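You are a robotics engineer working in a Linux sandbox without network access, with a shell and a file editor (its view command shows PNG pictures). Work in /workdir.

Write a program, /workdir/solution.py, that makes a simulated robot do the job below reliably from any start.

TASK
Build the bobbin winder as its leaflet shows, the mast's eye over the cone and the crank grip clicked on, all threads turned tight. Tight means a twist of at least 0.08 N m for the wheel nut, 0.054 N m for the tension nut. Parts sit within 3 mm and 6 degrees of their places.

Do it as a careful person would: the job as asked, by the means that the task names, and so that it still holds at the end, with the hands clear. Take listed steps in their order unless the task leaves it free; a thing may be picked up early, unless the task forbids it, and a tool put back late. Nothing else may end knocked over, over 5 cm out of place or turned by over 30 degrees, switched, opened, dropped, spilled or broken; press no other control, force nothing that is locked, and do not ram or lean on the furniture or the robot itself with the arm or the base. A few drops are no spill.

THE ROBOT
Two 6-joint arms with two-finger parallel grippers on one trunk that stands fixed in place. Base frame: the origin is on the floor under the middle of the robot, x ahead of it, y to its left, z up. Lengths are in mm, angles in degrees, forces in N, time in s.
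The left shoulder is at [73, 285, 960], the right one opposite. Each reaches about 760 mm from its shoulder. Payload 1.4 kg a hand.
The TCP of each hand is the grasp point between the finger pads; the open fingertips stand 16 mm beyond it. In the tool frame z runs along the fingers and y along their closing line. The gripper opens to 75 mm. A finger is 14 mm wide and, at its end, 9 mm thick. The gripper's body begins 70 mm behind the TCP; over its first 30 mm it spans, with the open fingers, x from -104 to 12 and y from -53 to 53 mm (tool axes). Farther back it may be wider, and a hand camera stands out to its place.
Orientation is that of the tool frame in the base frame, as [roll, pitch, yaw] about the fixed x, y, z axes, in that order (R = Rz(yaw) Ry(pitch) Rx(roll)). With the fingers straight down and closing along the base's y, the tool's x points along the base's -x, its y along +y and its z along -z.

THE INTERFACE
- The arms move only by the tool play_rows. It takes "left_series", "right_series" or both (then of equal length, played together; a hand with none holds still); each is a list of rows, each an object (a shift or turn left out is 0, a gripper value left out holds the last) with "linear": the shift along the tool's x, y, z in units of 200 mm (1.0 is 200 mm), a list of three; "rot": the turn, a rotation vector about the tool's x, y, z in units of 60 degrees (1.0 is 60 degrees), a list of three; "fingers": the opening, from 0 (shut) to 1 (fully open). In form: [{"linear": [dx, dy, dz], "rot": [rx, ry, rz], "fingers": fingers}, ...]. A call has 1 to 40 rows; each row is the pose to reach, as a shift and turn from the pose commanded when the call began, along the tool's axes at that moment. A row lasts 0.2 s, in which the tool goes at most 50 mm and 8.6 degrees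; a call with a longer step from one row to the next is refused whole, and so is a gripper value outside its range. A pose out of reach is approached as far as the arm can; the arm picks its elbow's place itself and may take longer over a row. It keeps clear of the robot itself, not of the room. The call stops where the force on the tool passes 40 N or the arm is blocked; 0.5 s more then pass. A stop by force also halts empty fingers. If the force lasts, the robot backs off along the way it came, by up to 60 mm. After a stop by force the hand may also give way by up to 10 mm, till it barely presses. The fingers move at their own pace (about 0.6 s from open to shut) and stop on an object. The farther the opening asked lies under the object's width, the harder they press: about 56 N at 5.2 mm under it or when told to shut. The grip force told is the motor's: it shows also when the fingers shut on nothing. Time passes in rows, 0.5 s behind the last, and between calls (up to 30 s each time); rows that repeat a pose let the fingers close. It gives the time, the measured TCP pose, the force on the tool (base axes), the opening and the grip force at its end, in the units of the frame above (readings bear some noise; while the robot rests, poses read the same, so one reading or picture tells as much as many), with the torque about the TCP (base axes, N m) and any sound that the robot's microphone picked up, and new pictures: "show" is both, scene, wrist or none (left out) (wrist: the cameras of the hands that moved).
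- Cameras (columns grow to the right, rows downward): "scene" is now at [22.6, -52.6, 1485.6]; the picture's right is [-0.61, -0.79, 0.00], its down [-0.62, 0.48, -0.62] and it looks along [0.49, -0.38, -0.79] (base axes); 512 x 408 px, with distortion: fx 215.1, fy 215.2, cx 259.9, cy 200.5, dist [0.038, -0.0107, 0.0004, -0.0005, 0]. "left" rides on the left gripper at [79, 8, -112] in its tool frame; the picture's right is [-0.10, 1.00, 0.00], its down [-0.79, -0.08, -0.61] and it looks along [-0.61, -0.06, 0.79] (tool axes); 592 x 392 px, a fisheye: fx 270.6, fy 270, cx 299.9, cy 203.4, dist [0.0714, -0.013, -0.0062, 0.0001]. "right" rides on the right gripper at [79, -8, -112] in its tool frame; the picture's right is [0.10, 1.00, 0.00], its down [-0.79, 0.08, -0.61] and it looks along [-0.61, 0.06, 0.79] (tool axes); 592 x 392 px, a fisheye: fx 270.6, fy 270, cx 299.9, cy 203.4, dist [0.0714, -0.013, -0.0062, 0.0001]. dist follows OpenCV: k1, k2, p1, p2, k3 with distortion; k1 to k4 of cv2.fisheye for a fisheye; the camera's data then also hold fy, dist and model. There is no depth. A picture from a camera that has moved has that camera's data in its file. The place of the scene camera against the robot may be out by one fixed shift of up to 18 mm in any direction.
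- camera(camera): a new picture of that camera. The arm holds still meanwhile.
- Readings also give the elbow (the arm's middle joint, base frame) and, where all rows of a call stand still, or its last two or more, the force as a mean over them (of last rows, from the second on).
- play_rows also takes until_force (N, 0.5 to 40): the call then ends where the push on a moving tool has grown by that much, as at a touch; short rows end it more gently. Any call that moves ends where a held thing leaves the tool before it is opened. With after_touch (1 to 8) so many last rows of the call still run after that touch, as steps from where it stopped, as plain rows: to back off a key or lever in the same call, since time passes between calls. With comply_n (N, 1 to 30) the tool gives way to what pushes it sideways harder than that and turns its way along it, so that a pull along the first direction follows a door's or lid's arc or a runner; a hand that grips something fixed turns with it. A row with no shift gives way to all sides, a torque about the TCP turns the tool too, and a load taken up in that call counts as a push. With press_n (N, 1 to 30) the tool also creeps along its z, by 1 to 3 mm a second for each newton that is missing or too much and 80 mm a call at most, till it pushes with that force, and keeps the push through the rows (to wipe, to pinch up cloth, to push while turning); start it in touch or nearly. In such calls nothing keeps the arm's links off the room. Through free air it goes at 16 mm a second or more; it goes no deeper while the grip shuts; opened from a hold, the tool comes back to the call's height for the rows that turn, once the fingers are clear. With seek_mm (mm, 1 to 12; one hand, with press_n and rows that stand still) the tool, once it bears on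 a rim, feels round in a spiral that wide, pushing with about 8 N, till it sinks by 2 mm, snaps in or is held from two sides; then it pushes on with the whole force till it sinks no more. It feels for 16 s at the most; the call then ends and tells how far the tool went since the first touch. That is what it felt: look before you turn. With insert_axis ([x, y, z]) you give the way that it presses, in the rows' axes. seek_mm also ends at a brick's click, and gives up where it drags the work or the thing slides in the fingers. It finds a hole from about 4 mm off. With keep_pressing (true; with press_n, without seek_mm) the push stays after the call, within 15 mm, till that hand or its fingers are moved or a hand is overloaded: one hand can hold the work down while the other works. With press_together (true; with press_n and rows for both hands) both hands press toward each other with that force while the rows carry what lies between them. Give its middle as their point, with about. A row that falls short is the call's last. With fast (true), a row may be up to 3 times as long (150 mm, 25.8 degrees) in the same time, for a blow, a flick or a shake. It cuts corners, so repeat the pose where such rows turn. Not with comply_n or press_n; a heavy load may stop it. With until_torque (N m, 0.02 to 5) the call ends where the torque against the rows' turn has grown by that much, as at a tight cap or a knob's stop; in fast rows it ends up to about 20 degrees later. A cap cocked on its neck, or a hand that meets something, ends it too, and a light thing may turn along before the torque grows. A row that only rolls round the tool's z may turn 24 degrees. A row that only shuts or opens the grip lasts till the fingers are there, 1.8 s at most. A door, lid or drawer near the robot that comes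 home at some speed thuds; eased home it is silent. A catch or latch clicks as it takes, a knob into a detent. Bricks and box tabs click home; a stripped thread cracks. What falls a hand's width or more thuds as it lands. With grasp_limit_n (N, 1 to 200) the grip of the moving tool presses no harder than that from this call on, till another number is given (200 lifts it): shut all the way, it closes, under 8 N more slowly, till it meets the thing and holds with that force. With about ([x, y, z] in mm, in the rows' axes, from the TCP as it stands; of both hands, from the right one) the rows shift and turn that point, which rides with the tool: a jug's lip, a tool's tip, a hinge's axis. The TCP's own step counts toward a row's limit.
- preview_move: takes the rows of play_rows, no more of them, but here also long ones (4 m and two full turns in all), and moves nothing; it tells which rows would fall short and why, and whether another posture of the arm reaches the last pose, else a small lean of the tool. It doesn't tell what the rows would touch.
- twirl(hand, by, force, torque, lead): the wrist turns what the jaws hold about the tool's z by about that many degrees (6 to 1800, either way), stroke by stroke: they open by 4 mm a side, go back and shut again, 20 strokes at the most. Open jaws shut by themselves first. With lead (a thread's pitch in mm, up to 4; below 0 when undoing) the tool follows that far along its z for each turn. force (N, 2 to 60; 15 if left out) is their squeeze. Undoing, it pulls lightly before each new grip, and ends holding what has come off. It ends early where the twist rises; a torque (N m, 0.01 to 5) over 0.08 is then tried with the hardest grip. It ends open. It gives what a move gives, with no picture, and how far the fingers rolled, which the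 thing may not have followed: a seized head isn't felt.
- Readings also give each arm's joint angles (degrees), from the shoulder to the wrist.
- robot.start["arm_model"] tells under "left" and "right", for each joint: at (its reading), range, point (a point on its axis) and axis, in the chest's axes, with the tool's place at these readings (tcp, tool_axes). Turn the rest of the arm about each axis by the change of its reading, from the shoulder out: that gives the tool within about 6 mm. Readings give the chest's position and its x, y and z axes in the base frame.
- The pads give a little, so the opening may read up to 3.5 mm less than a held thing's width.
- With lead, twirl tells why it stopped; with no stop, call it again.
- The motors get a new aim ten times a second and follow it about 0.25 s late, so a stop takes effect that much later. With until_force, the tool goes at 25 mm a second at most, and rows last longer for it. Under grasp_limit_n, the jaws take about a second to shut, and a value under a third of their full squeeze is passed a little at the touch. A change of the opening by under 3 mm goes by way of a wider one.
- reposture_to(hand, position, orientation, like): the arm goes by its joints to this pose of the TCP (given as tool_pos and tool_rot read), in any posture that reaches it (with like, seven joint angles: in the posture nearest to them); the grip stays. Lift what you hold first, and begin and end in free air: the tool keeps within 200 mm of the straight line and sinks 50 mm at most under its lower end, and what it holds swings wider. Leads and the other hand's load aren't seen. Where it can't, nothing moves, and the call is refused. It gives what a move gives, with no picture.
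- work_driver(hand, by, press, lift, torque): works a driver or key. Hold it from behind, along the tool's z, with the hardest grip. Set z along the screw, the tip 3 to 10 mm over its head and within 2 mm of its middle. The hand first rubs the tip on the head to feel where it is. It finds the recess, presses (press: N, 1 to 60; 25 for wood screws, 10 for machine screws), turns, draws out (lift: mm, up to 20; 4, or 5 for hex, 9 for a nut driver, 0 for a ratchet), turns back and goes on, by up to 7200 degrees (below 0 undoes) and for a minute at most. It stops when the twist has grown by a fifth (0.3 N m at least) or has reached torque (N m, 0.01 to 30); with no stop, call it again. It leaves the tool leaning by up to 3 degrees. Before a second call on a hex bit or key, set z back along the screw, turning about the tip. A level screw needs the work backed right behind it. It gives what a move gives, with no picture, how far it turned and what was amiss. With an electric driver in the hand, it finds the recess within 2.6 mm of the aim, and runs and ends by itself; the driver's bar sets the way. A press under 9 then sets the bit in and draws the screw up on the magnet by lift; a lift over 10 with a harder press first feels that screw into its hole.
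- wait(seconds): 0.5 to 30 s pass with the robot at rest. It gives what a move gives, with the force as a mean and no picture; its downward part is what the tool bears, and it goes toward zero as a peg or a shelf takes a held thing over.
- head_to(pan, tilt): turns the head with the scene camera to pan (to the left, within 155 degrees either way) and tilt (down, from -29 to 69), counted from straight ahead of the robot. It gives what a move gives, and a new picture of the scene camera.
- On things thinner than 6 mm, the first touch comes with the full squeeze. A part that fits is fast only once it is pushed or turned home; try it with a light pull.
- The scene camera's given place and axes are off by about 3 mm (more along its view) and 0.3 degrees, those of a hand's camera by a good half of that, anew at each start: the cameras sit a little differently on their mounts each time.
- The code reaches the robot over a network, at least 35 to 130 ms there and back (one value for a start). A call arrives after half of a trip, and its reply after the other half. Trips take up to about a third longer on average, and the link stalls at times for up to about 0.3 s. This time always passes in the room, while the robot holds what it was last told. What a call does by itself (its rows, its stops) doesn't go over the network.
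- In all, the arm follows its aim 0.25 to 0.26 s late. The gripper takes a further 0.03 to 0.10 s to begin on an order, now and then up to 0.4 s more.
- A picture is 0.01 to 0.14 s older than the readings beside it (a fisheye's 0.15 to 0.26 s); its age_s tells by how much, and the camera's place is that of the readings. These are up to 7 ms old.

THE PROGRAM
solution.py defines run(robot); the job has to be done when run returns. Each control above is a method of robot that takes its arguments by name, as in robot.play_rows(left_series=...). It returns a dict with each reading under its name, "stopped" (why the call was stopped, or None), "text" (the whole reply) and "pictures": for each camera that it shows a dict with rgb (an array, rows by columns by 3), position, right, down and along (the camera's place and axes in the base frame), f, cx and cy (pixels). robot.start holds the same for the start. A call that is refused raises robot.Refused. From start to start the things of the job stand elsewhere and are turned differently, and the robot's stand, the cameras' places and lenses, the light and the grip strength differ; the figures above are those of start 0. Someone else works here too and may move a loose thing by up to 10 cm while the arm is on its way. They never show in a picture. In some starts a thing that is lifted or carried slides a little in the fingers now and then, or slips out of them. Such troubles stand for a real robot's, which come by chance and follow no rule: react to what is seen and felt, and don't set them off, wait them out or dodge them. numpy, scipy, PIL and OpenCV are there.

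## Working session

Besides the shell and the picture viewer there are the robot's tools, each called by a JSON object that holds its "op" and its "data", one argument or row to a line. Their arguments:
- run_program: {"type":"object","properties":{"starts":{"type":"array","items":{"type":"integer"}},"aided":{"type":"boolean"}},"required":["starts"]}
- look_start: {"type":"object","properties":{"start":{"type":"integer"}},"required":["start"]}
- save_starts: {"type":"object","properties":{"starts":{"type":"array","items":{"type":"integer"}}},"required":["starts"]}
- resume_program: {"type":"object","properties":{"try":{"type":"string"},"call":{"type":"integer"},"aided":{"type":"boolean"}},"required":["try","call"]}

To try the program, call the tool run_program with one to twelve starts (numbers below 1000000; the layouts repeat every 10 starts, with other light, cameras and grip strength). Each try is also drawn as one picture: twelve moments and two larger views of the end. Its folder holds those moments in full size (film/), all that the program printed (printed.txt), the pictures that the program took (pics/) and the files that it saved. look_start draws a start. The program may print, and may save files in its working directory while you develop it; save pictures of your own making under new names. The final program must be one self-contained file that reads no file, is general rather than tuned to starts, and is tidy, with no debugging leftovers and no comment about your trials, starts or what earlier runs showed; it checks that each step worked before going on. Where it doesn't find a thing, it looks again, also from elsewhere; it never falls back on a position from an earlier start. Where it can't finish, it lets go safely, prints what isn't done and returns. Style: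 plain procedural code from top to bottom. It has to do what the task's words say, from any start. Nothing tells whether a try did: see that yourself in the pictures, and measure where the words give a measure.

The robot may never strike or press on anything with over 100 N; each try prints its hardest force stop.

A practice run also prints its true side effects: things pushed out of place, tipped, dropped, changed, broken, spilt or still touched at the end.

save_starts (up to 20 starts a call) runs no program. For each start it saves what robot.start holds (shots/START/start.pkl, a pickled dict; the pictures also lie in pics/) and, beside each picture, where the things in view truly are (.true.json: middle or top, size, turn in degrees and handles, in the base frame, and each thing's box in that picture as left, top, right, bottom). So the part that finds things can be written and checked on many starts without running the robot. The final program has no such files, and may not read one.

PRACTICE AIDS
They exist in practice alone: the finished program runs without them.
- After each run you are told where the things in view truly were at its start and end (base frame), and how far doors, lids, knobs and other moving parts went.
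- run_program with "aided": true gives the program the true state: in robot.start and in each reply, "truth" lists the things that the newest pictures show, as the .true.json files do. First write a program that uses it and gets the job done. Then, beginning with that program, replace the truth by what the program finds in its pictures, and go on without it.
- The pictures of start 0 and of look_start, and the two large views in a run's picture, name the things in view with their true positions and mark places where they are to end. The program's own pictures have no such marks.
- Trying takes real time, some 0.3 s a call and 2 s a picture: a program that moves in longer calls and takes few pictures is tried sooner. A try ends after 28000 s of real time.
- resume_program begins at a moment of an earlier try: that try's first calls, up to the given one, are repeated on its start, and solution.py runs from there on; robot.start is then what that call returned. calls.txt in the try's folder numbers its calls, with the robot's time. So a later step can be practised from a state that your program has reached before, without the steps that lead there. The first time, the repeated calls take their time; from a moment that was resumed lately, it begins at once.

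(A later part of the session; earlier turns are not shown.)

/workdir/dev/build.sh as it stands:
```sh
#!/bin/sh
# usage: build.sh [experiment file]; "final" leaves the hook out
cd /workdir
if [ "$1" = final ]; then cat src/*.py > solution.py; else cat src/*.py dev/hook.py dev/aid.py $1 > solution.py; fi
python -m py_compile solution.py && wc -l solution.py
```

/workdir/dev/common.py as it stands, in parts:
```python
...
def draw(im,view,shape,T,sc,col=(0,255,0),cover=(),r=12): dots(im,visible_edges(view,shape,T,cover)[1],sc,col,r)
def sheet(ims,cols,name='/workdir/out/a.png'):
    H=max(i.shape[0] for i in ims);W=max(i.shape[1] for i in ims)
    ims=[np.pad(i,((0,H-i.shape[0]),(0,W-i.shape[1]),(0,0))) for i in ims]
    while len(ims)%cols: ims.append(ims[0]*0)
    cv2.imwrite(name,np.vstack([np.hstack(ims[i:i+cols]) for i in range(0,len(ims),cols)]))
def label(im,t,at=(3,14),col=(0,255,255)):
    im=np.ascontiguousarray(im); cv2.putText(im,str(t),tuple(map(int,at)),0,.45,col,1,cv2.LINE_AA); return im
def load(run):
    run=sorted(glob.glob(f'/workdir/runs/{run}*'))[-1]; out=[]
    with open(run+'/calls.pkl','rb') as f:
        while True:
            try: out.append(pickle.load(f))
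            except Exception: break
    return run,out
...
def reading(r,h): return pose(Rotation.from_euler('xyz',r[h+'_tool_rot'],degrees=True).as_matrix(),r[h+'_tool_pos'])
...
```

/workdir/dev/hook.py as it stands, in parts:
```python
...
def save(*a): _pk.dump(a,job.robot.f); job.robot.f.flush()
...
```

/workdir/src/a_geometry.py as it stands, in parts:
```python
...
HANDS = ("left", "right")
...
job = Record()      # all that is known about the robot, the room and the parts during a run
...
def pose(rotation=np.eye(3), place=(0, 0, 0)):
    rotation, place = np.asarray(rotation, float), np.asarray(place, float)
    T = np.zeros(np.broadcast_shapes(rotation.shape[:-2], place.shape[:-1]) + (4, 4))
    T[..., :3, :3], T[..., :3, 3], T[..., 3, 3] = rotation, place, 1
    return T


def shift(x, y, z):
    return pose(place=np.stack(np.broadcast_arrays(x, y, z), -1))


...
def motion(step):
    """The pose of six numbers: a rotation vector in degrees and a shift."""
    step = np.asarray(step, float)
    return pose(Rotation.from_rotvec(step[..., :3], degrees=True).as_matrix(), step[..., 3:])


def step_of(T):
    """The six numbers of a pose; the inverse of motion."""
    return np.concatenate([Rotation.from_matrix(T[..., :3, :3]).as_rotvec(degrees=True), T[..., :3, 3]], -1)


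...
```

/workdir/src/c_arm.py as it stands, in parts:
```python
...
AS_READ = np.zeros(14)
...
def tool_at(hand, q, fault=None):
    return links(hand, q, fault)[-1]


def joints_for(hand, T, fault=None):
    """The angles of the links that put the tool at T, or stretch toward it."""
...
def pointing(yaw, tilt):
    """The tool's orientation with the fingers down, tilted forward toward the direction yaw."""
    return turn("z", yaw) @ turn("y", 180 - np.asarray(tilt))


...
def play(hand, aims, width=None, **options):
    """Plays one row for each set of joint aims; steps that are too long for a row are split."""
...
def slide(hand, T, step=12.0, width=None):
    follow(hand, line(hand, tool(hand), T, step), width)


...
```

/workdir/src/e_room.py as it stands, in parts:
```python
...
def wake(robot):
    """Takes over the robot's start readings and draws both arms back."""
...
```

```bash
cd /workdir; cat > dev/hist.py <<'E'
exec(open('/workdir/dev/common.py').read())
def history(name):
    run,L=load(name); job.arms={h:Record(fault=AS_READ) for h in HANDS}; aim={}; out=[]; q={}
    for e in L:
        if e[0]!='call' or 'clock' not in e[4] or 'right_tool_pos' not in e[4]: continue
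        k,r=e[3],e[4]
        for h in HANDS:
            M=reading(r,h); qq=joints_for(h,M,AS_READ)
            if e[2]=='play_rows' and h+'_series' in k and h in aim:
                Ts=np.array([aim[h]@motion(np.r_[60*np.array(row.get('rot',[0,0,0])),200*np.array(row.get('linear',[0,0,0]))]) for row in k[h+'_series']])
                out.append(Record(n=e[1],h=h,aims=joints_for(h,np.concatenate([aim[h][None],Ts]),AS_READ),q0=q[h],q=qq,r=r,stopped=r.get('stopped'),Ts=Ts,M=M,jr=np.array(r[h+'_joint angles']),k=k,clock=r['clock']))
                aim[h]=Ts[-1]
            if h not in aim or r.get('stopped'): aim[h]=M
            if e[2]=='reposture_to' and k['hand']==h: aim[h]=pose(Rotation.from_euler('xyz',k['orientation'],degrees=True).as_matrix(),k['position'])
            q[h]=qq
    return out
if __name__=='__main__':
    H=history(sys.argv[1]); lo,hi=map(int,sys.argv[2].split('-'))
    for c in H:
        if lo<=c.n<=hi: print(c.n,c.h[0],len(c.aims)-1,'q',c.q.round(0),'lag',c.aims[-1]-c.q,'last',(c.aims[-1]-c.aims[max(-5,-len(c.aims))]).round(1),'dq',(c.q-c.q0).round(2), c.stopped or '')
E
python dev/hist.py 015_start40 76-180 | sed 's/  */ /g; s/\[ /[/g'
```

```text
77 r 15 q [0. 47. 74. 34. -0. -5.] lag [-0.07 0.42 -0.5 0.39 -0.08 -0.31] last [-6. 6.4 -8.9 6.5 -0.3 -0.8] dq [-29.73 22.05 -43.21 20.23 2.97 7.91] 
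79 r 7 q [0. 48. 75. 32. 0. -5.] lag [-0.1 0.41 -0.17 -0.08 0.23 -0.14] last [-0.5 0.5 0.6 -1. 0.9 -0.8] dq [-0.06 1.3 1.27 -2.31 0.41 -0.05] 
80 r 6 q [0. 48. 75. 32. 0. -5.] lag [-0.17 0.44 -0.17 0.01 0.29 -0.02] last [-0.5 0.5 0.5 -1.1 0.9 -0.8] dq [0.03 0.03 -0.11 -0.11 -0.13 -0.02] 
82 r 7 q [0. 49. 76. 30. 0. -5.] lag [-0.13 0.89 0.24 -0.74 0.18 -0.06] last [-0. 0.6 0.6 -1.2 0. 0. ] dq [-0.04 0.79 0.75 -1.65 0.11 0.04] 
84 r 7 q [0. 49. 74. 33. 0. -5.] lag [-0.13 -0.44 0.47 -0.59 0.31 -0.35] last [-0.5 0.5 0.6 -1. 0.9 -0.8] dq [0.04 0.02 -1.45 2.57 -0.21 0.37] 
85 r 7 q [0. 49. 74. 33. 0. -5.] lag [-0.14 -0.35 0.64 -0.74 0.41 -0.25] last [-0.5 0.5 0.6 -1. 0.9 -0.8] dq [0.02 -0.6 0.19 -0.2 -0.08 -0.26] 
87 r 6 q [0. 48. 76. 31. 0. -5.] lag [-0.12 0.07 0.12 -0.39 0.14 -0.39] last [-0.5 0.4 0.6 -1.1 0.9 -0.8] dq [-0.02 -0.86 1.38 -1.25 0.39 0.14] 
88 r 6 q [0. 48. 75. 32. 0. -5.] lag [-0.19 0.08 0.27 -0.48 0.36 -0.14] last [-0.4 0.6 0.5 -1. 0.9 -0.8] dq [0.08 0.18 -0.37 0.2 -0.36 -0.34] 
90 r 6 q [0. 48. 75. 31. 0. -5.] lag [-0.14 0.25 0.13 -0.21 0.26 -0.07] last [-0.5 0.5 0.6 -1. 0.9 -0.8] dq [-0.08 -0.06 0.11 -0.16 0.08 -0.01] 
91 r 6 q [0. 48. 75. 31. 0. -5.] lag [-0.03 0.27 0.24 -0.13 0.04 -0.17] last [-0.4 0.5 0.5 -1. 0.9 -0.8] dq [-0.1 0.11 -0.2 0.08 0.19 0.18] 
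93 r 6 q [0. 48. 76. 31. 0. -5.] lag [-0.23 0.33 -0.29 0.27 0.36 -0.12] last [-0.4 0.5 0.6 -1. 0.9 -0.8] dq [0.21 -0.02 0.62 -0.38 -0.29 -0.02] 
94 r 6 q [0. 48. 75. 32. 0. -5.] lag [-0.14 0.08 0.17 -0.28 0.31 0.02] last [-0.5 0.5 0.5 -1. 1. -0.8] dq [-0.18 0.32 -0.77 0.83 0.19 -0.12] 
96 r 6 q [0. 48. 75. 32. 0. -5.] lag [-0.1 -0.01 0.23 -0.33 0.34 -0.07] last [-0.4 0.4 0.6 -1.1 0.9 -0.8] dq [0. -0.01 0.07 -0.13 -0.12 0.19] 
97 r 6 q [0. 48. 76. 31. 0. -5.] lag [-0.07 -0.03 -0.08 0.09 0.07 -0.37] last [-0.4 0.5 0.6 -1.1 0.9 -0.8] dq [0. -0.09 0.42 -0.54 0.31 0.28] 
99 r 6 q [0. 49. 76. 30. 0. -5.] lag [-0.06 0.22 0.42 -0.55 0.1 -0.11] last [-0. 0.6 0.6 -1.2 0. 0. ] dq [-0.01 0.81 0.51 -1.43 -0.03 -0.26] 
101 r 11 q [0. 51. 78. 25. 0. -5.] lag [-0.02 1.58 0.34 -1.64 0.04 -0.07] last [-0. 1.2 0.5 -1.7 0. 0. ] dq [-0.04 2.17 2.16 -4.54 0.06 -0.04] 
103 r 5 q [0. 51. 79. 25. 0. -5.] lag [-0.02 1.31 0.04 -1.07 0.04 -0.07] last [-0. 1.1 0.5 -1.5 0. 0. ] dq [0. 0.33 0.32 -0.66 -0. -0. ] 
104 r 14 q [0. 52. 78. 25. 0. -5.] lag [-0.02 1.18 0.27 -1.28 0. -0.34] last [-0.1 0.3 -0.5 0.2 0.7 1.5] dq [-0. 0.13 -0.23 0.21 0.04 0.27] 
106 r 3 q [0. 52. 78. 25. 0. -5.] lag [0.03 -0.18 -0.1 -0.01 0. 0.02] last [0.2 -1.4 -0.5 1.5 -0.1 0.4] dq [0.11 -0.07 -0.1 0.18 -0.1 -0.01] 
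107 r 2 q [0. 52. 78. 25. 0. -5.] lag [-0.01 -0.26 0.03 0.03 0.09 -0.03] last [0. 0. 0. 0. 0. 0.] dq [0.04 0.08 -0.13 -0.04 -0.08 0.06] 
108 r 7 q [0. 43. 81. 30. 0. -5.] lag [0.07 -0.32 -0.01 0.72 -0.26 -0.19] last [0.1 -4. 1.3 2.7 -0. -0.1] dq [0.25 -8.43 3.33 4.69 0. -0.11] 
110 r 19 q [-29. 41. 90. 23. -30. -47.] lag [-0.19 0.48 -0.43 0.36 -0.52 -0.39] last [-3.7 1.5 0.1 -0.8 -4. -5. ] dq [-29.15 -2.59 8.82 -6.65 -29.92 -42.04] 
112 r 4 q [-27. 44. 86. 29. -34. -56.] lag [0.15 0.62 -0.78 0.67 -0.63 -0.38] last [1.8 3.9 -5.1 6.1 -4. -9.3] dq [1.42 3.78 -4.7 5.81 -3.87 -9.35] 
114 r 11 q [-30. 52. 84. 22. -33. -54.] lag [-0.16 0.23 -0.22 0.58 0.27 -0.24] last [-0.5 0.7 0.2 -0.9 0.9 -0.8] dq [-2.87 7.25 -2.01 -7. 0.46 2.66] 
115 r 6 q [-30. 52. 83. 23. -33. -54.] lag [-0.17 0.12 0.04 -0.29 0.55 0.03] last [-0.5 0.7 0.2 -0.9 1. -0.8] dq [-0.01 -0.05 -0.22 1.06 -0.11 -0.2 ] 
117 r 6 q [-30. 51. 84. 22. -33. -54.] lag [-0.17 0.16 -0.11 -0. 0.59 -0.37] last [-0.5 0.7 0.3 -1.1 1. -0.7] dq [0.08 -0.42 0.61 -0.57 0.24 0.45] 
118 r 6 q [-30. 51. 84. 22. -32. -54.] lag [-0.08 0.21 0.02 -0.15 0.17 -0.17] last [-0.5 0.7 0.2 -0.9 0.9 -0.8] dq [-0.09 -0.07 -0.16 0.14 0.54 -0.36] 
120 r 2 q [-30. 51. 84. 22. -32. -54.] lag [-0.1 0.16 0.03 -0.12 0.18 -0.15] last [0. 0. 0. 0. 0. 0.] dq [0.02 0.04 -0.01 -0.03 -0.01 -0.02] 
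121 r 7 q [-30. 47. 82. 29. -32. -54.] lag [0.06 -0.78 -0.47 0.17 -0.31 -0.02] last [0. -2.1 -1.2 3.3 -0. -0. ] dq [0.11 -3.91 -2.02 6.63 0.32 -0. ] 
123 r 26 q [-5. 39. 89. 18. 23. 27.] lag [0.22 -0.04 -0.08 -0.79 0.25 0.03] last [1.2 2. -0. -0.3 4.2 6.6] dq [25.24 -8.51 7.5 -10.72 55. 80.85] 
125 r 7 q [-5. 40. 91. 15. 23. 26.] lag [-0.13 0. -0.07 -0.77 0.47 -0.31] last [-0.5 0.6 0.5 -1.1 0.9 -0.8] dq [-0.05 1.17 2.14 -3.76 0.11 -0.5 ] 
126 r 6 q [-5. 40. 91. 14. 23. 26.] lag [-0.19 -0. -0.1 -0.62 0.57 -0.06] last [-0.5 0.6 0.4 -1.1 1. -0.8] dq [0.01 0.04 -0.09 -0.28 0.07 -0.2 ] 
128 r 7 q [-5. 40. 92. 13. 24. 26.] lag [0. 1.18 0.21 -1.74 -0.08 0.14] last [-0. 0.8 0.5 -1.2 0. 0. ] dq [-0.19 0.29 0.65 -1.33 0.65 -0.2 ] 
130 r 7 q [-5. 40. 92. 14. 23. 27.] lag [-0.02 -0.35 -0.2 -0.47 0.29 -0.38] last [-0.5 0.6 0.5 -1.1 0.9 -0.8] dq [-0.01 -0.4 0.21 0.83 -0.25 0.84] 
131 r 7 q [-5. 39. 92. 14. 23. 26.] lag [-0.09 -0.09 -0.28 -0.69 0.61 -0.03] last [-0.5 0.6 0.5 -1.1 0.9 -0.8] dq [0.15 -0.46 -0.01 0.32 -0.44 -0.48] 
133 r 6 q [-5. 39. 92. 14. 23. 27.] lag [-0.14 -0.02 -0.24 -0.77 0.45 -0.35] last [-0.5 0.6 0.4 -1.1 1. -0.7] dq [-0.15 -0.05 -0.19 0.11 0.38 0.54] 
134 r 6 q [-5. 39. 92. 14. 24. 27.] lag [-0.11 0.06 -0.18 -1.04 0.22 -0.42] last [-0.5 0.6 0.5 -1.1 0.9 -0.8] dq [-0.07 -0.01 -0.07 0.18 0.19 -0.06] 
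136 r 6 q [-5. 39. 92. 14. 23. 27.] lag [-0.11 0.04 -0.04 -0.63 0.47 -0.35] last [-0.4 0.6 0.5 -1.2 0.9 -0.8] dq [-0.01 0.1 -0.18 -0.49 -0.36 -0.28] 
137 r 6 q [-5. 39. 92. 14. 23. 27.] lag [-0.17 -0.03 0.02 -0.7 0.55 -0.44] last [-0.5 0.6 0.5 -1. 0.9 -0.8] dq [0.06 0.09 0.04 0.24 0.01 0.09] 
139 r 6 q [-5. 39. 92. 14. 24. 26.] lag [-0.13 0.01 0.02 -0.53 0.38 -0.08] last [-0.5 0.6 0.5 -1.1 0.9 -0.8] dq [-0.08 0. -0.06 -0.05 0.3 -0.35] 
140 r 6 q [-5. 40. 92. 14. 23. 27.] lag [-0.07 -0.01 -0.17 -0.48 0.39 -0.19] last [-0.4 0.6 0.5 -1. 0.9 -0.7] dq [-0.05 0.04 0.22 0.07 -0.08 0.3 ] 
142 r 6 q [-5. 40. 92. 14. 23. 27.] lag [-0.03 -0.13 0.08 -0.86 0.37 -0.43] last [-0.4 0.6 0.4 -1.1 0.9 -0.8] dq [0.02 0.07 -0.19 0.25 -0.01 0.34] 
143 r 6 q [-5. 40. 92. 14. 23. 27.] lag [-0.05 -0.22 -0.22 -0.57 0.43 -0.19] last [-0.4 0.6 0.5 -1.2 0.9 -0.8] dq [0.06 0.01 0.41 -0.49 -0.08 -0.37] 
145 r 6 q [-5. 40. 93. 12. 23. 26.] lag [-0.08 0.1 0.01 -0.77 0.41 -0.04] last [-0. 0.7 0.5 -1.2 0. 0. ] dq [0.03 0.9 0.57 -1.82 0.03 -0.14] 
147 r 10 q [-5. 44. 94. 7. 23. 26.] lag [-0.08 0.68 0.07 -1.33 0.36 -0. ] last [-0. 1.3 0.5 -1.8 0. 0. ] dq [-0. 3.05 1.55 -4.7 0.05 -0.03] 
149 r 2 q [-5. 43. 94. 7. 23. 26.] lag [-0.03 -0.32 -0.36 -0.49 0.15 0.02] last [0.2 -1.1 -0.4 0.9 -0.2 0. ] dq [0.11 -0.09 0.01 0.08 -0.01 -0.01] 
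150 r 2 q [-5. 43. 94. 7. 24. 26.] lag [0.03 -0.31 -0.43 -0.35 0.08 0.01] last [0. 0. 0. 0. 0. 0.] dq [-0.06 -0.01 0.07 -0.14 0.08 0.02] 
151 r 6 q [-7. 34. 98. 12. 24. 28.] lag [-0.21 -0.44 0.3 0.35 0.58 0.34] last [-1.3 -5.2 2.2 3.5 0.8 1.1] dq [-1.93 -8.96 3.58 4.88 0.92 1.65] 
153 r 17 q [-21. 65. 46. 79. 2. -1.] lag [-0.16 0.99 -1.51 0.95 -0.07 -0.22] last [-2. 5. -6.7 9.4 -3.1 -4.7] dq [-14.43 30.28 -52.23 66.93 -22.33 -28.93] 
155 r 10 q [-18. 23. 119. 16. -10. -27.] lag [0.28 -0.26 0.1 -0.16 -0.39 -0.52] last [0.9 -10.6 18.9 -16.3 -3.1 -6.8] dq [3.47 -41.41 73.38 -63.3 -11.67 -26.16] 
157 r 11 q [-19. 33. 118. 7. -9. -26.] lag [-0.21 0.19 0.09 -0.09 0.3 -0.15] last [-0.5 1. 0.2 -1.2 0.9 -0.8] dq [-1.31 9.93 -1.4 -8.93 0.17 0.82] 
158 r 6 q [-19. 33. 118. 7. -9. -26.] lag [-0.12 0.12 0.24 -0.4 0.3 -0.21] last [-0.5 0.9 0.3 -1.2 0.9 -0.7] dq [-0.18 -0.05 0.01 0.26 0.01 0.22] 
160 r 2 q [-19. 33. 118. 7. -9. -26.] lag [-0.12 0.19 -0.02 0.08 0.23 0.01] last [0. 0. 0. 0. 0. 0.] dq [-0.01 -0.06 0.27 -0.47 0.07 -0.22] 
161 r 7 q [-19. 27. 116. 15. -9. -26.] lag [-0.15 -0.5 -0.29 0.32 0.14 0.09] last [0. -3. -1.2 4.1 -0. -0. ] dq [0.3 -5.98 -2. 8.04 -0.13 -0.1 ] 
163 r 26 q [-4. 60. 46. 66. 26. 72.] lag [0.2 0.53 -0.5 0.5 0.3 0.19] last [1.2 2.6 -4.5 4.1 2.1 7.1] dq [15.58 33.04 -69.88 51.6 35.28 98.57] 
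165 r 7 q [-3. 61. 47. 65. 25. 72.] lag [-0.16 0.41 0.23 -0.1 0.65 -0.23] last [-0.5 0.2 1. -1.2 0.9 -0.8] dq [0.12 1.24 1.15 -1.84 -0.46 -0.33] 
166 r 6 q [-4. 62. 48. 63. 26. 72.] lag [-0.13 0.26 -0.71 0.91 0.14 -0.11] last [-0.5 0.2 1. -1.2 1. -0.8] dq [-0.07 0.19 1.06 -1.04 0.7 -0.1 ] 
168 r 7 q [-4. 62. 48. 64. 26. 72.] lag [-0.09 -0.07 -0.64 1.07 -0.25 -0.26] last [-0.5 0.2 1. -1.2 0.9 -0.8] dq [-0.08 -0.03 -0.08 0.08 -0.11 -0.12] 
169 r 7 q [-4. 61. 48. 65. 25. 71.] lag [-0.14 0.06 -0.53 0.37 0.02 0.05] last [-0.5 0.2 1. -1.2 0.9 -0.8] dq [0.08 -0.36 -0.27 1.02 -0.6 -0.38] 
171 r 6 q [-4. 61. 49. 64. 25. 72.] lag [-0.18 0.12 -0.66 0.4 0.38 -0.09] last [-0.5 0.2 0.9 -1.3 0.9 -0.7] dq [-0.05 -0.2 0.53 -0.7 -0.03 0.61] 
172 r 6 q [-4. 61. 48. 64. 26. 72.] lag [-0.11 0.21 -0.61 0.36 0.26 -0.21] last [-0.5 0.2 0.9 -1.2 1. -0.8] dq [-0.11 -0.06 -0.12 -0.06 0.34 0.09] 
174 r 6 q [-4. 61. 48. 64. 25. 72.] lag [-0.06 0.01 0.11 -0.03 0.42 -0.17] last [-0.4 0.2 0.9 -1.2 0.9 -0.8] dq [0.13 -0.07 -0.23 0.02 -0.49 -0.51] 
175 r 6 q [-4. 61. 48. 64. 25. 72.] lag [-0.04 -0.12 0.23 -0.11 0.37 -0.22] last [-0.4 0.2 1.1 -1.3 0.9 -0.8] dq [0.02 0.04 0.3 -0.18 0.16 0.05] 
177 r 6 q [-4. 61. 48. 64. 26. 72.] lag [-0.1 0.24 -0.17 0.01 0.23 -0.25] last [-0.4 0.2 1. -1.2 0.9 -0.8] dq [-0.05 -0.09 -0.01 0.18 0.33 0.17] 
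178 r 6 q [-4. 61. 48. 64. 26. 72.] lag [-0.14 0.25 -0.24 0.13 0.25 -0.18] last [-0.5 0.3 0.9 -1.2 0.9 -0.8] dq [0.01 0.16 -0.07 -0.11 -0.11 -0.11] 
180 r 5 q [-4. 61. 49. 63. 26. 72.] lag [-0.16 0.44 0.41 -0.69 0.04 -0.07] last [-0. 0.3 1. -1.3 0. 0. ] dq [0.02 0.23 0.71 -0.96 0.21 -0.11] 
```

```bash
cd /workdir; cat > /tmp/a.py <<'E'
import sys; sys.argv=['x']; __name__='x'
exec(open('/workdir/dev/hist.py').read())
H=history('015_start40')
for c in H:
    if 76<=c.n<=100 or 155<=c.n<=180: print(c.n,'q',c.q,'jr',c.jr,'pos lag',(c.Ts[-1]-c.M)[:3,3].round(1),'rot',step_of(inv(c.M)@c.Ts[-1])[:3])
print(H[40].r['text'])
print({k:v for k,v in H[40].r.items() if k not in('text','truth')})
E
python /tmp/a.py | sed 's/  */ /g; s/\[ /[/g'
```

```text
77 q [0.17 47.02 73.69 34.28 -0.08 -5.32] jr [0.2 47.1 0. 73.6 34.4 90.1 5.4] pos lag [0.2 -0.6 -1.4] rot [0.14 0.3 0.37]
79 q [0.11 48.32 74.96 31.97 0.33 -5.38] jr [0.1 48.3 0. 74.9 32. 89.7 5.4] pos lag [0.2 -0.1 -2.6] rot [-0.17 0.18 0.23]
80 q [0.14 48.35 74.85 31.86 0.2 -5.39] jr [0.1 48.4 0. 74.9 31.9 89.7 5.3] pos lag [-0.2 -0.7 -2.9] rot [-0.19 0.3 0.17]
82 q [0.1 49.15 75.61 30.2 0.31 -5.35] jr [0.1 49.2 0. 75.6 30.2 89.7 5.4] pos lag [-0.8 -0.6 -8.1] rot [-0.09 0.4 0.18]
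84 q [0.14 49.17 74.16 32.77 0.1 -4.98] jr [0.1 49.1 0. 74.3 32.7 89.9 5. ] pos lag [1. 0. 2.] rot [-0.31 -0.54 0.47]
85 q [0.16 48.56 74.35 32.57 0.01 -5.24] jr [0.2 48.5 0. 74.5 32.5 90.1 5.3] pos lag [0.4 0.2 0.5] rot [-0.4 -0.42 0.37]
87 q [0.14 47.71 75.73 31.32 0.4 -5.1 ] jr [0.1 47.7 0. 75.7 31.4 89.6 5.1] pos lag [0.8 -0.4 -0.8] rot [-0.11 -0.19 0.5 ]
88 q [0.21 47.89 75.36 31.52 0.04 -5.44] jr [0.2 47.8 0. 75.5 31.4 89.9 5.5] pos lag [0.2 -0.5 -1.6] rot [-0.29 -0.1 0.31]
90 q [0.13 47.83 75.47 31.36 0.12 -5.45] jr [0.1 47.8 0. 75.5 31.3 89.8 5.4] pos lag [-0.5 -0.5 -2.5] rot [-0.18 0.18 0.2 ]
91 q [0.03 47.95 75.27 31.44 0.31 -5.27] jr [0. 47.9 0. 75.4 31.3 89.7 5.3] pos lag [-1.5 -0. -3.4] rot [0.01 0.38 0.2 ]
93 q [0.24 47.93 75.9 31.06 0.02 -5.29] jr [0.3 47.9 0. 76. 31. 90. 5.3] pos lag [-0.3 -1. -1.6] rot [-0.23 0.33 0.33]
94 q [0.06 48.24 75.13 31.89 0.21 -5.42] jr [0.1 48.2 0. 75.1 31.9 89.8 5.5] pos lag [-0. -0.4 -1.2] rot [-0.25 -0.01 0.11]
96 q [0.06 48.23 75.2 31.76 0.09 -5.23] jr [0.1 48.2 0. 75.3 31.7 90. 5.3] pos lag [0.1 0.1 -0.7] rot [-0.31 -0.08 0.16]
97 q [0.06 48.14 75.61 31.22 0.39 -4.95] jr [0.1 48.1 0. 75.6 31.2 89.7 5. ] pos lag [0.2 -0.2 0.6] rot [-0.04 -0.02 0.43]
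99 q [0.05 48.95 76.12 29.79 0.36 -5.21] jr [0.1 48.9 0. 76.2 29.7 89.6 5.2] pos lag [-0.7 -0.2 -3.5] rot [-0.06 0.09 0.17]
155 q [-17.99 23.35 119.12 15.87 -9.53 -26.99] jr [-18. 23.4 0. 119.1 15.8 99.6 27. ] pos lag [1.2 0.7 1.4] rot [0.08 -0.46 0.33]
157 q [-19.3 33.28 117.72 6.94 -9.36 -26.17] jr [-19.3 33.2 0. 117.8 6.9 99.4 26.2] pos lag [-1. -0.1 -1.5] rot [-0.11 0.3 0.31]
158 q [-19.48 33.24 117.73 7.21 -9.35 -25.96] jr [-19.5 33.2 0. 117.8 7.1 99.3 25.9] pos lag [-0.4 0.4 -1.4] rot [-0.23 0.1 0.33]
160 q [-19.49 33.17 117.99 6.73 -9.28 -26.18] jr [-19.5 33.2 0. 117.9 6.8 99.2 26.2] pos lag [-0.8 0.2 -1.2] rot [-0.05 0.31 0.06]
161 q [-19.19 27.19 115.99 14.77 -9.4 -26.28] jr [-19.2 27.2 0. 116. 14.7 99.4 26.3] pos lag [1.7 -1.3 4.2] rot [-0.26 -0.36 0.13]
163 q [-3.6 60.23 46.12 66.37 25.87 72.29] jr [-3.6 60.2 0. 46.2 66.3 64.2 -72.2] pos lag [-0.9 2.7 -2.3] rot [-0.65 -0.14 -0.13]
165 q [-3.49 61.47 47.27 64.52 25.41 71.97] jr [-3.5 61.5 0. 47.3 64.5 64.6 -72. ] pos lag [-1.7 0.6 -4.2] rot [-0.6 -0.47 0.61]
166 q [-3.56 61.66 48.33 63.48 26.11 71.87] jr [-3.5 61.6 0. 48.5 63.4 63.9 -71.8] pos lag [-1.2 -0.6 0.9] rot [-0.38 -0.01 0.42]
168 q [-3.63 61.64 48.25 63.56 26. 71.75] jr [-3.6 61.7 0. 48.1 63.7 64. -71.8] pos lag [-1.6 -1.4 3.2] rot [-0.18 0.34 0.5 ]
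169 q [-3.55 61.27 47.98 64.58 25.4 71.37] jr [-3.5 61.3 0. 48. 64.6 64.6 -71.3] pos lag [0.8 -1.3 1.9] rot [0.14 -0.05 0.03]
171 q [-3.61 61.07 48.52 63.88 25.37 71.98] jr [-3.6 61. 0. 48.6 63.8 64.6 -72. ] pos lag [1.1 -0.6 2.1] rot [0.08 -0.4 0.2 ]
172 q [-3.72 61.02 48.39 63.82 25.71 72.08] jr [-3.7 61. 0. 48.4 63.9 64.2 -72.1] pos lag [0.7 -0.2 1. ] rot [-0. -0.26 0.29]
174 q [-3.59 60.94 48.16 63.84 25.22 71.57] jr [-3.6 60.9 0. 48.3 63.7 64.8 -71.5] pos lag [-0.5 0.8 -0.3] rot [-0.18 -0.38 0.25]
175 q [-3.57 60.98 48.47 63.66 25.37 71.62] jr [-3.6 60.9 0. 48.7 63.5 64.7 -71.6] pos lag [-0.4 0.8 0.2] rot [-0.1 -0.35 0.25]
177 q [-3.62 60.89 48.46 63.84 25.71 71.79] jr [-3.6 60.9 0. 48.4 63.8 64.3 -71.8] pos lag [-0. -0.2 -1.2] rot [-0.1 -0.19 0.38]
178 q [-3.6 61.05 48.39 63.73 25.6 71.68] jr [-3.6 61.1 0. 48.4 63.7 64.4 -71.7] pos lag [-0.2 -0.4 -1. ] rot [-0.14 -0.2 0.36]
180 q [-3.59 61.28 49.1 62.77 25.8 71.57] jr [-3.6 61.2 0. 49.2 62.7 64.2 -71.6] pos lag [-0.2 -1.3 -5.5] rot [-0.09 0. 0.28]
clock: 179.9
left_tool_pos: [227.9, 300.4, 1011.3]
left_tool_rot: [179.9, 9.9, 180.0]
left_wrist_force: [-0.2, -0.3, -0.9]
left_moment: [0.0, 0.01, 0.0]
left_grip_width: 74.6
left_finger_force: 0.1
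left_joint angles: [0.0, -21.7, 0.0, 113.9, 77.8, 90.1, 0.0]
left_elbow: [-17.7, 298.2, 1203.4]
right_tool_pos: [396.6, -105.0, 806.5]
right_tool_rot: [177.1, 24.1, -164.6]
right_wrist_force: [-0.4, 0.3, 0.1]
right_moment: [-0.03, -0.08, 0.03]
right_grip_width: 20.3
right_finger_force: 56.0
right_joint angles: [29.9, 25.0, 0.0, 116.9, 14.1, 93.0, 13.2]
right_elbow: [174.1, -235.6, 1197.9]
right joints allow a turn about the tool's z of: [100.0, -130.0]
chest position: [-0.1, 0.0, 960.0]
chest axes: [[1.0, 0.0, 0.0], [0.0, 1.0, 0.0], [0.0, 0.0, 1.0]]
head pan, tilt: [-31.8, 55.1]
{'stopped': None, 'clock': 179.9, 'left_tool_pos': [227.9, 300.4, 1011.3], 'left_tool_rot': [179.9, 9.9, 180.0], 'left_wrist_force': [-0.2, -0.3, -0.9], 'left_moment': [0.0, 0.01, 0.0], 'left_grip_width': 74.6, 'left_finger_force': 0.1, 'left_joint angles': [0.0, -21.7, 0.0, 113.9, 77.8, 90.1, 0.0], 'left_elbow': [-17.7, 298.2, 1203.4], 'right_tool_pos': [396.6, -105.0, 806.5], 'right_tool_rot': [177.1, 24.1, -164.6], 'right_wrist_force': [-0.4, 0.3, 0.1], 'right_moment': [-0.03, -0.08, 0.03], 'right_grip_width': 20.3, 'right_finger_force': 56.0, 'right_joint angles': [29.9, 25.0, 0.0, 116.9, 14.1, 93.0, 13.2], 'right_elbow': [174.1, -235.6, 1197.9], "right joints allow a turn about the tool's z of": [100.0, -130.0], 'chest position': [-0.1, 0.0, 960.0], 'chest axes': [[1.0, 0.0, 0.0], [0.0, 1.0, 0.0], [0.0, 0.0, 1.0]], 'head pan, tilt': [-31.8, 55.1], 'pictures': {}}
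```

```bash
cd /workdir; cat > /tmp/a.py <<'E'
import sys; sys.argv=['x']; __name__='x'
exec(open('/workdir/dev/hist.py').read())
H=history('015_start40')
for c in H:
    if 76<=c.n<=130: print(c.n,c.r['left_joint angles'],c.r['left_tool_pos'],c.r['left_tool_rot'],c.r['chest position'])
print()
for c in H:
    if c.n in (79,80,84,85,87,88): print(c.n);print((c.aims-c.q).round(2))
E
python /tmp/a.py | sed 's/  */ /g; s/\[ /[/g'
```

```text
77 [0.0, -21.7, 0.0, 113.9, 77.8, 90.1, 0.0] [227.9, 300.3, 1011.3] [179.9, 9.9, 180.0] [-0.1, 0.0, 960.0]
79 [0.0, -21.7, 0.0, 113.9, 77.8, 90.1, 0.0] [227.9, 300.4, 1011.3] [179.9, 9.9, 180.0] [-0.1, 0.0, 960.0]
80 [0.0, -21.7, 0.0, 113.9, 77.8, 90.1, 0.0] [227.9, 300.4, 1011.3] [179.9, 9.9, 180.0] [-0.1, 0.0, 960.0]
82 [0.0, -21.7, 0.0, 113.9, 77.8, 90.1, 0.0] [227.9, 300.4, 1011.3] [179.9, 9.9, 180.0] [-0.2, 0.0, 960.0]
84 [0.0, -21.7, 0.0, 113.9, 77.8, 90.1, 0.0] [227.9, 300.4, 1011.3] [179.9, 9.9, 180.0] [-0.1, 0.0, 960.0]
85 [0.0, -21.7, 0.0, 113.9, 77.8, 90.1, 0.0] [227.9, 300.4, 1011.3] [179.9, 9.9, 180.0] [-0.1, 0.0, 960.0]
87 [0.0, -21.7, 0.0, 113.9, 77.8, 90.1, 0.0] [227.9, 300.4, 1011.3] [179.9, 9.9, 180.0] [-0.1, 0.0, 960.0]
88 [0.0, -21.7, 0.0, 113.9, 77.8, 90.1, 0.0] [227.9, 300.4, 1011.3] [179.9, 9.9, 180.0] [-0.1, 0.0, 960.0]
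90 [0.0, -21.7, 0.0, 113.9, 77.8, 90.1, 0.0] [227.9, 300.4, 1011.3] [179.9, 9.9, 180.0] [-0.1, 0.0, 960.0]
91 [0.0, -21.7, 0.0, 113.9, 77.8, 90.1, 0.0] [227.9, 300.4, 1011.3] [179.9, 9.9, 180.0] [-0.1, 0.0, 960.0]
93 [0.0, -21.7, 0.0, 113.9, 77.8, 90.1, 0.0] [227.9, 300.4, 1011.3] [179.9, 9.9, 180.0] [-0.1, 0.0, 960.0]
94 [0.0, -21.7, 0.0, 113.9, 77.8, 90.1, 0.0] [227.9, 300.4, 1011.3] [179.9, 9.9, 180.0] [-0.1, 0.0, 960.0]
96 [0.0, -21.7, 0.0, 113.9, 77.8, 90.1, 0.0] [228.0, 300.4, 1011.3] [179.9, 10.0, 180.0] [-0.1, 0.0, 960.0]
97 [0.0, -21.7, 0.0, 113.9, 77.8, 90.1, 0.0] [228.0, 300.4, 1011.3] [179.9, 10.0, 180.0] [-0.1, 0.0, 960.0]
99 [0.0, -21.7, 0.0, 113.9, 77.8, 90.1, 0.0] [228.0, 300.4, 1011.3] [179.9, 10.0, 180.0] [-0.1, 0.0, 960.0]
101 [0.0, -21.7, 0.0, 113.9, 77.8, 90.1, 0.0] [228.0, 300.4, 1011.3] [179.9, 10.0, 180.0] [-0.1, 0.0, 960.0]
103 [0.0, -21.7, 0.0, 114.0, 77.8, 90.1, 0.0] [228.0, 300.4, 1011.3] [179.9, 10.0, 180.0] [-0.1, 0.0, 960.0]
104 [0.0, -21.7, 0.0, 114.0, 77.8, 90.1, 0.0] [228.0, 300.4, 1011.3] [179.9, 10.0, 180.0] [-0.2, 0.0, 960.0]
106 [0.0, -21.7, 0.0, 114.0, 77.8, 90.1, 0.0] [228.0, 300.4, 1011.3] [179.9, 10.0, 180.0] [-0.1, 0.0, 960.0]
107 [0.0, -21.7, 0.0, 114.0, 77.8, 90.1, 0.0] [228.0, 300.4, 1011.3] [179.9, 10.0, 180.0] [-0.1, 0.0, 960.0]
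108 [0.0, -21.7, 0.0, 114.0, 77.8, 90.1, 0.0] [228.0, 300.4, 1011.3] [179.9, 10.0, 180.0] [-0.1, 0.0, 960.0]
110 [0.0, -21.7, 0.0, 114.0, 77.8, 90.1, 0.0] [228.0, 300.4, 1011.3] [179.9, 10.0, 180.0] [-0.1, 0.0, 960.0]
112 [0.0, -21.7, 0.0, 114.0, 77.8, 90.1, 0.0] [228.0, 300.4, 1011.3] [179.9, 10.0, 180.0] [-0.1, 0.0, 960.0]
114 [0.0, -21.7, 0.0, 114.0, 77.8, 90.1, 0.0] [228.0, 300.4, 1011.3] [179.9, 10.0, 180.0] [-0.1, 0.0, 960.0]
115 [0.0, -21.7, 0.0, 114.0, 77.8, 90.1, 0.0] [228.0, 300.4, 1011.3] [179.9, 10.0, 180.0] [-0.1, 0.0, 960.0]
117 [0.0, -21.7, 0.0, 114.0, 77.7, 90.1, -0.1] [228.0, 300.4, 1011.3] [179.9, 10.0, 180.0] [-0.1, 0.0, 960.0]
118 [0.0, -21.7, 0.0, 114.0, 77.7, 90.1, 0.0] [228.0, 300.4, 1011.3] [179.9, 10.0, 180.0] [-0.1, 0.0, 960.0]
120 [0.0, -21.7, 0.0, 114.0, 77.7, 90.1, -0.1] [228.0, 300.4, 1011.3] [179.9, 10.0, 180.0] [-0.1, 0.0, 960.0]
121 [0.0, -21.7, 0.0, 114.0, 77.7, 90.1, -0.1] [228.0, 300.4, 1011.3] [179.9, 10.0, 180.0] [-0.1, 0.0, 960.0]
123 [0.0, -21.7, 0.0, 114.0, 77.7, 90.1, -0.1] [228.1, 300.4, 1011.3] [179.9, 10.0, 180.0] [-0.1, 0.0, 960.0]
125 [0.0, -21.7, 0.0, 114.0, 77.7, 90.1, -0.1] [228.1, 300.5, 1011.3] [179.9, 10.0, 180.0] [-0.1, 0.0, 960.0]
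126 [0.0, -21.7, 0.0, 114.0, 77.7, 90.1, -0.1] [228.1, 300.4, 1011.3] [179.9, 10.0, 180.0] [-0.1, 0.0, 960.0]
128 [0.0, -21.7, 0.0, 114.0, 77.7, 90.1, -0.1] [228.1, 300.4, 1011.3] [179.9, 10.0, 180.0] [-0.3, 0.0, 960.0]
130 [0.0, -21.7, 0.0, 114.0, 77.7, 90.1, -0.1] [228.1, 300.4, 1011.3] [179.9, 10.0, 180.0] [-0.1, 0.0, 960.0]

79
[[-0.01 -0.87 -1.77 2.7 -0.49 -0.26]
 [-0.01 -0.65 -1.19 1.89 -0.37 -0.19]
 [0.36 -0.13 -0.83 1.1 -0.9 0.67]
 [0.35 -0.08 -0.72 0.96 -0.67 0.66]
 [0.17 0.08 -0.53 0.61 -0.31 0.34]
 [0.03 0.25 -0.35 0.26 -0.04 0.1 ]
 [-0.1 0.41 -0.17 -0.08 0.23 -0.14]
 [-0.1 0.41 -0.17 -0.08 0.23 -0.14]]
80
[[-0.13 0.38 -0.06 0.03 0.36 -0.12]
 [0.31 -0.09 -0.65 1.07 -0.57 0.72]
 [0.29 -0.07 -0.69 1.06 -0.6 0.75]
 [0.1 0.11 -0.53 0.71 -0.26 0.46]
 [-0.03 0.28 -0.35 0.36 0.01 0.22]
 [-0.17 0.44 -0.17 0.01 0.29 -0.02]
 [-0.17 0.44 -0.17 0.01 0.29 -0.02]]
84
[[-0.17 0.87 1.68 -3.31 0.39 -0.43]
 [-0.11 -0.31 0.67 -1.11 0.4 -0.48]
 [0.34 -0.94 -0.08 0.44 -0.59 0.41]
 [0.32 -0.92 -0.09 0.45 -0.59 0.45]
 [0.14 -0.76 0.1 0.1 -0.23 0.13]
 [0.01 -0.6 0.28 -0.25 0.04 -0.11]
 [-0.13 -0.44 0.47 -0.59 0.31 -0.35]
 [-0.13 -0.44 0.47 -0.59 0.31 -0.35]]
85
[[-0.14 0.16 0.27 -0.39 0.4 -0.09]
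 [-0.17 0.17 -0.18 0.3 0.39 -0.01]
 [0.31 -0.66 -0.05 0.42 -0.5 0.61]
 [0.31 -0.83 0.08 0.31 -0.49 0.55]
 [0.13 -0.67 0.27 -0.04 -0.13 0.23]
 [-0. -0.51 0.45 -0.39 0.14 -0.01]
 [-0.14 -0.35 0.64 -0.74 0.41 -0.25]
 [-0.14 -0.35 0.64 -0.74 0.41 -0.25]]
87
[[-0.11 0.51 -0.74 0.51 0.03 -0.39]
 [0.33 -0.32 -0.6 0.8 -0.81 0.4 ]
 [0.33 -0.37 -0.52 0.73 -0.79 0.41]
 [0.15 -0.26 -0.25 0.3 -0.41 0.09]
 [0.02 -0.09 -0.06 -0.05 -0.13 -0.15]
 [-0.12 0.07 0.12 -0.39 0.14 -0.39]
 [-0.12 0.07 0.12 -0.39 0.14 -0.39]]
88
[[-0.2 -0.11 0.49 -0.6 0.5 -0.05]
 [0.26 -0.54 -0.14 0.49 -0.45 0.72]
 [0.26 -0.47 -0.21 0.53 -0.5 0.69]
 [0.08 -0.25 -0.09 0.22 -0.18 0.34]
 [-0.05 -0.08 0.09 -0.13 0.09 0.1 ]
 [-0.19 0.08 0.27 -0.48 0.36 -0.14]
 [-0.19 0.08 0.27 -0.48 0.36 -0.14]]
```

```bash
cd /workdir; cat > dev/exp8.py <<'E'

def main(robot):
    wake(robot); h='right'; arm=job.arms[h]
    slide(h,shift(470,-200,930)@pointing(15,20),25)
    a0=joints_for(h,arm.aim,AS_READ); rng=np.random.default_rng(1)
    sg=np.array([1,1,-1,1,1,1.])
    for d in np.r_[np.arange(0,1.51,.1),np.arange(1.4,-1.51,-.1),np.arange(-1.4,0.01,.1)]:
        play(h,[a0+d*sg]); save('stair',d,a0+d*sg,arm.q)
    for mode,(hold,amps) in enumerate([(2,np.linspace(1.0,.1,10)),(1,np.linspace(1.2,.1,16)),(2,np.linspace(.7,.2,6)),(3,np.linspace(.8,.1,8))]):
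        for n in range(10):
            t=a0+rng.uniform(-1,1,6)
            rows=[t+(-1)**i*a*sg for i,a in enumerate(amps) for _ in range(hold)]+[t,t]
            play(h,rows); save('deg',mode,t,arm.q)
    for n in range(20):
        t=a0+rng.uniform(-1,1,6); k=[6,16][n//10]
        rows=[t-2*sg]*3+[t-2*sg*(1-(i+1)/k) for i in range(k)]+[t]
        play(h,rows); save('deg',4+n//10,t,arm.q)
E
dev/build.sh dev/exp8.py
```

```text
2039 solution.py
```

{"op": "run_program", "data": {
  "starts": [40,43]
}}

```text
start 40: the program ran to its end; ended at 321 s after 126 calls; force stops 0; side effects: none; picture: runs/016_start40/film.png
truly, at the start (base frame, mm): winder base middle [572.0, -241.0, 772.0], turned -82.0 degrees; thrust washer middle [402.0, -104.0, 755.0], turned -80.0 degrees; drive wheel middle [468.0, -608.0, 753.0], turned 116.0 degrees; winder spindle middle [496.0, -476.0, 758.0], turned 66.0 degrees; rubber tyre middle [407.0, -299.0, 744.0], turned -126.0 degrees; plastic bobbin middle [342.0, -234.0, 746.0], turned -16.0 degrees; tension disc middle [412.0, -163.0, 755.0], turned -80.0 degrees; tension disc middle [422.0, -222.0, 755.0], turned -80.0 degrees; tension spring middle [383.0, -387.0, 748.0], turned 47.0 degrees; cone rod middle [589.0, -444.0, 788.0], turned -81.0 degrees; cone seat middle [356.0, -513.0, 754.0], turned 75.0 degrees; winding cone middle [280.0, -401.0, 788.0], turned 39.0 degrees; thread mast middle [524.0, -548.0, 748.0], turned 77.0 degrees; wheel nut middle [424.0, -436.0, 745.0], turned 25.0 degrees; crank grip middle [459.0, -349.0, 757.0], turned 119.0 degrees; tension nut middle [296.0, -256.0, 745.0], turned -93.0 degrees
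truly, at the end (base frame, mm): winder base middle [572.0, -241.0, 772.0], turned -82.0 degrees; thrust washer middle [402.0, -104.0, 755.0], turned -80.0 degrees; drive wheel middle [468.0, -608.0, 753.0], turned 116.0 degrees; winder spindle middle [496.0, -476.0, 758.0], turned 66.0 degrees; rubber tyre middle [407.0, -299.0, 744.0], turned -126.0 degrees; plastic bobbin middle [342.0, -234.0, 746.0], turned -16.0 degrees; tension disc middle [412.0, -163.0, 755.0], turned -80.0 degrees; tension disc middle [422.0, -222.0, 755.0], turned -80.0 degrees; tension spring middle [383.0, -387.0, 748.0], turned 47.0 degrees; cone rod middle [589.0, -444.0, 788.0], turned -81.0 degrees; cone seat middle [356.0, -513.0, 754.0], turned 75.0 degrees; winding cone middle [280.0, -401.0, 788.0], turned 39.0 degrees; thread mast middle [524.0, -548.0, 748.0], turned 77.0 degrees; wheel nut middle [424.0, -436.0, 745.0], turned 25.0 degrees; crank grip middle [459.0, -349.0, 757.0], turned 119.0 degrees; tension nut middle [296.0, -256.0, 745.0], turned -93.0 degrees

start 43: the program ran to its end; ended at 311 s after 126 calls; force stops 0; side effects: none; picture: runs/016_start43/film.png
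truly, at the start (base frame, mm): winder base middle [487.0, -197.0, 772.0], turned -90.0 degrees; thrust washer middle [340.0, -14.0, 755.0], turned -81.0 degrees; drive wheel middle [343.0, -314.0, 753.0], turned -98.0 degrees; winder spindle middle [208.0, -16.0, 758.0], turned 98.0 degrees; rubber tyre middle [215.0, -149.0, 744.0], turned 131.0 degrees; plastic bobbin middle [262.0, -315.0, 746.0], turned 50.0 degrees; tension disc middle [349.0, -73.0, 755.0], turned -81.0 degrees; tension disc middle [358.0, -133.0, 755.0], turned -81.0 degrees; tension spring middle [247.0, -240.0, 748.0], turned 157.0 degrees; cone rod middle [490.0, -403.0, 788.0], turned -89.0 degrees; cone seat middle [313.0, -211.0, 754.0], turned 174.0 degrees; winding cone middle [288.0, -473.0, 788.0], turned 137.0 degrees; thread mast middle [428.0, -465.0, 748.0], turned -136.0 degrees; wheel nut middle [352.0, 73.0, 745.0], turned -74.0 degrees; crank grip middle [474.0, -4.0, 757.0], turned 34.0 degrees; tension nut middle [213.0, -345.0, 745.0], turned 145.0 degrees
truly, at the end (base frame, mm): winder base middle [487.0, -197.0, 772.0], turned -90.0 degrees; thrust washer middle [340.0, -14.0, 755.0], turned -81.0 degrees; drive wheel middle [343.0, -314.0, 753.0], turned -98.0 degrees; winder spindle middle [208.0, -16.0, 758.0], turned 98.0 degrees; rubber tyre middle [215.0, -149.0, 744.0], turned 131.0 degrees; plastic bobbin middle [262.0, -315.0, 746.0], turned 50.0 degrees; tension disc middle [349.0, -73.0, 755.0], turned -81.0 degrees; tension disc middle [358.0, -133.0, 755.0], turned -81.0 degrees; tension spring middle [247.0, -240.0, 748.0], turned 157.0 degrees; cone rod middle [490.0, -403.0, 788.0], turned -89.0 degrees; cone seat middle [313.0, -211.0, 754.0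], turned 174.0 degrees; winding cone middle [288.0, -473.0, 788.0], turned 137.0 degrees; thread mast middle [428.0, -465.0, 748.0], turned -136.0 degrees; wheel nut middle [352.0, 73.0, 745.0], turned -74.0 degrees; crank grip middle [474.0, -4.0, 757.0], turned 34.0 degrees; tension nut middle [213.0, -345.0, 745.0], turned 145.0 degrees
```

```bash
cd /workdir; cat > /tmp/a.py <<'E'
exec(open('/workdir/dev/common.py').read())
import matplotlib; matplotlib.use('Agg'); import matplotlib.pyplot as plt
fig,ax=plt.subplots(2,6,figsize=(18,7))
for k,s in enumerate((40,43)):
    run,L=load(f'016_start{s}')
    S=[e for e in L if e[0]=='stair']; A=np.array([e[2] for e in S]); Q=np.array([e[3] for e in S])
    for j in range(6): ax[k,j].plot(A[:,j]-A[0,j],Q[:,j]-A[0,j],'.-'); ax[k,j].grid()
    job.arms={h:Record(fault=AS_READ) for h in HANDS}
    for m in range(6):
        D=[e for e in L if e[0]=='deg' and e[1]==m]; lag=np.array([e[2]-e[3] for e in D]); P=np.array([(tool_at('right',e[2])-tool_at('right',e[3]))[:3,3] for e in D])
        print(s,m,'mean',lag.mean(0),'sd',lag.std(0),'pos',P.mean(0),P.std(0))
plt.tight_layout(); plt.savefig('out/a.png',dpi=80)
E
python /tmp/a.py
```

```text
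Traceback (most recent call last):
  File "/tmp/a.py", line 2, in <module>
    import matplotlib; matplotlib.use('Agg'); import matplotlib.pyplot as plt
    ^^^^^^^^^^^^^^^^^
ModuleNotFoundError: No module named 'matplotlib'
```

```bash
cd /workdir; cat >> dev/common.py <<'E'
def plot(series,W=330,H=330,title=''):
    im=np.full((H,W,3),255,np.uint8); P=np.vstack([np.c_[x,y] for x,y in series]); lo,hi=P.min(0),P.max(0); hi=np.maximum(hi,lo+1e-6)
    f=lambda p:np.c_[20+(p[:,0]-lo[0])/(hi[0]-lo[0])*(W-30),H-20-(p[:,1]-lo[1])/(hi[1]-lo[1])*(H-40)].astype(np.int32)
    for v in (0,):
        cv2.polylines(im,[f(np.array([[lo[0],v],[hi[0],v]])),f(np.array([[v,lo[1]],[v,hi[1]]]))],False,(200,200,200))
    for (x,y),c in zip(series,[(200,0,0),(0,0,200),(0,150,0),(150,0,150),(0,130,200)]*5):
        u=f(np.c_[x,y]); cv2.polylines(im,[u],False,c,1,cv2.LINE_AA)
        for p in u: cv2.circle(im,tuple(map(int,p)),2,c,-1)
    return label(im,f'{title} x {lo[0]:.1f}..{hi[0]:.1f} y {lo[1]:.2f}..{hi[1]:.2f}',col=(0,0,0))
E
cat > /tmp/a.py <<'E'
exec(open('/workdir/dev/common.py').read())
ims=[]
for k,s in enumerate((40,43)):
    run,L=load(f'016_start{s}')
    S=[e for e in L if e[0]=='stair']; A=np.array([e[2] for e in S]); Q=np.array([e[3] for e in S])
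    for j in range(6): ims.append(plot([(A[:,j]-A[0,j],Q[:,j]-A[0,j])],300,300,f'j{j}'))
    job.arms={h:Record(fault=AS_READ) for h in HANDS}
    for m in range(6):
        D=[e for e in L if e[0]=='deg' and e[1]==m]; lag=np.array([e[2]-e[3] for e in D]); P=np.array([(tool_at('right',e[2])-tool_at('right',e[3]))[:3,3] for e in D])
        print(s,m,'mean',lag.mean(0),'sd',lag.std(0),'pos',P.mean(0),P.std(0))
sheet(ims,6)
E
python /tmp/a.py
```

```text
40 0 mean [-0.03  0.05 -0.05 -0.07  0.07  0.04] sd [0.07 0.14 0.16 0.08 0.1  0.09] pos [ 0.51  0.06 -0.05] [0.46 0.48 0.51]
40 1 mean [ 0.    0.01  0.02 -0.13  0.06  0.02] sd [0.05 0.08 0.16 0.16 0.07 0.1 ] pos [ 0.37  0.28 -0.07] [0.5  0.39 0.83]
40 2 mean [-0.03  0.12 -0.13 -0.01  0.07  0.06] sd [0.09 0.08 0.13 0.15 0.11 0.08] pos [ 0.57  0.05 -0.19] [0.55 0.55 0.5 ]
40 3 mean [ 0.    0.23 -0.19 -0.07  0.04 -0.02] sd [0.04 0.13 0.16 0.12 0.08 0.06] pos [ 1.01  0.38 -0.6 ] [0.42 0.2  0.64]
40 4 mean [ 0.15  0.5  -0.51  0.3   0.28  0.16] sd [0.07 0.18 0.24 0.18 0.13 0.11] pos [ 0.38  1.93 -1.17] [0.46 0.29 0.49]
40 5 mean [ 0.15  0.53 -0.51  0.34  0.19  0.12] sd [0.08 0.14 0.19 0.18 0.09 0.09] pos [ 0.31  1.67 -1.39] [0.4  0.41 0.68]
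43 0 mean [-0.08  0.04 -0.11  0.03  0.08  0.09] sd [0.1  0.16 0.22 0.23 0.11 0.07] pos [ 0.45 -0.29  0.22] [0.36 0.58 0.96]
43 1 mean [-0.04 -0.06  0.   -0.03  0.1   0.06] sd [0.05 0.12 0.15 0.09 0.1  0.09] pos [0.16 0.01 0.44] [0.35 0.23 0.41]
43 2 mean [-0.07  0.05 -0.11  0.02  0.1   0.1 ] sd [0.06 0.09 0.1  0.14 0.08 0.08] pos [ 0.45 -0.16  0.18] [0.43 0.36 0.47]
43 3 mean [-0.04  0.14 -0.06 -0.11  0.1   0.08] sd [0.06 0.1  0.13 0.14 0.11 0.08] pos [ 0.65  0.1  -0.66] [0.43 0.34 0.65]
43 4 mean [ 0.08  0.42 -0.38  0.22  0.33  0.35] sd [0.05 0.12 0.23 0.2  0.1  0.1 ] pos [ 0.3   1.35 -1.23] [0.41 0.22 0.48]
43 5 mean [ 0.15  0.45 -0.39  0.2   0.21  0.19] sd [0.07 0.16 0.27 0.21 0.11 0.12] pos [ 0.36  1.72 -1.31] [0.49 0.28 0.5 ]
```

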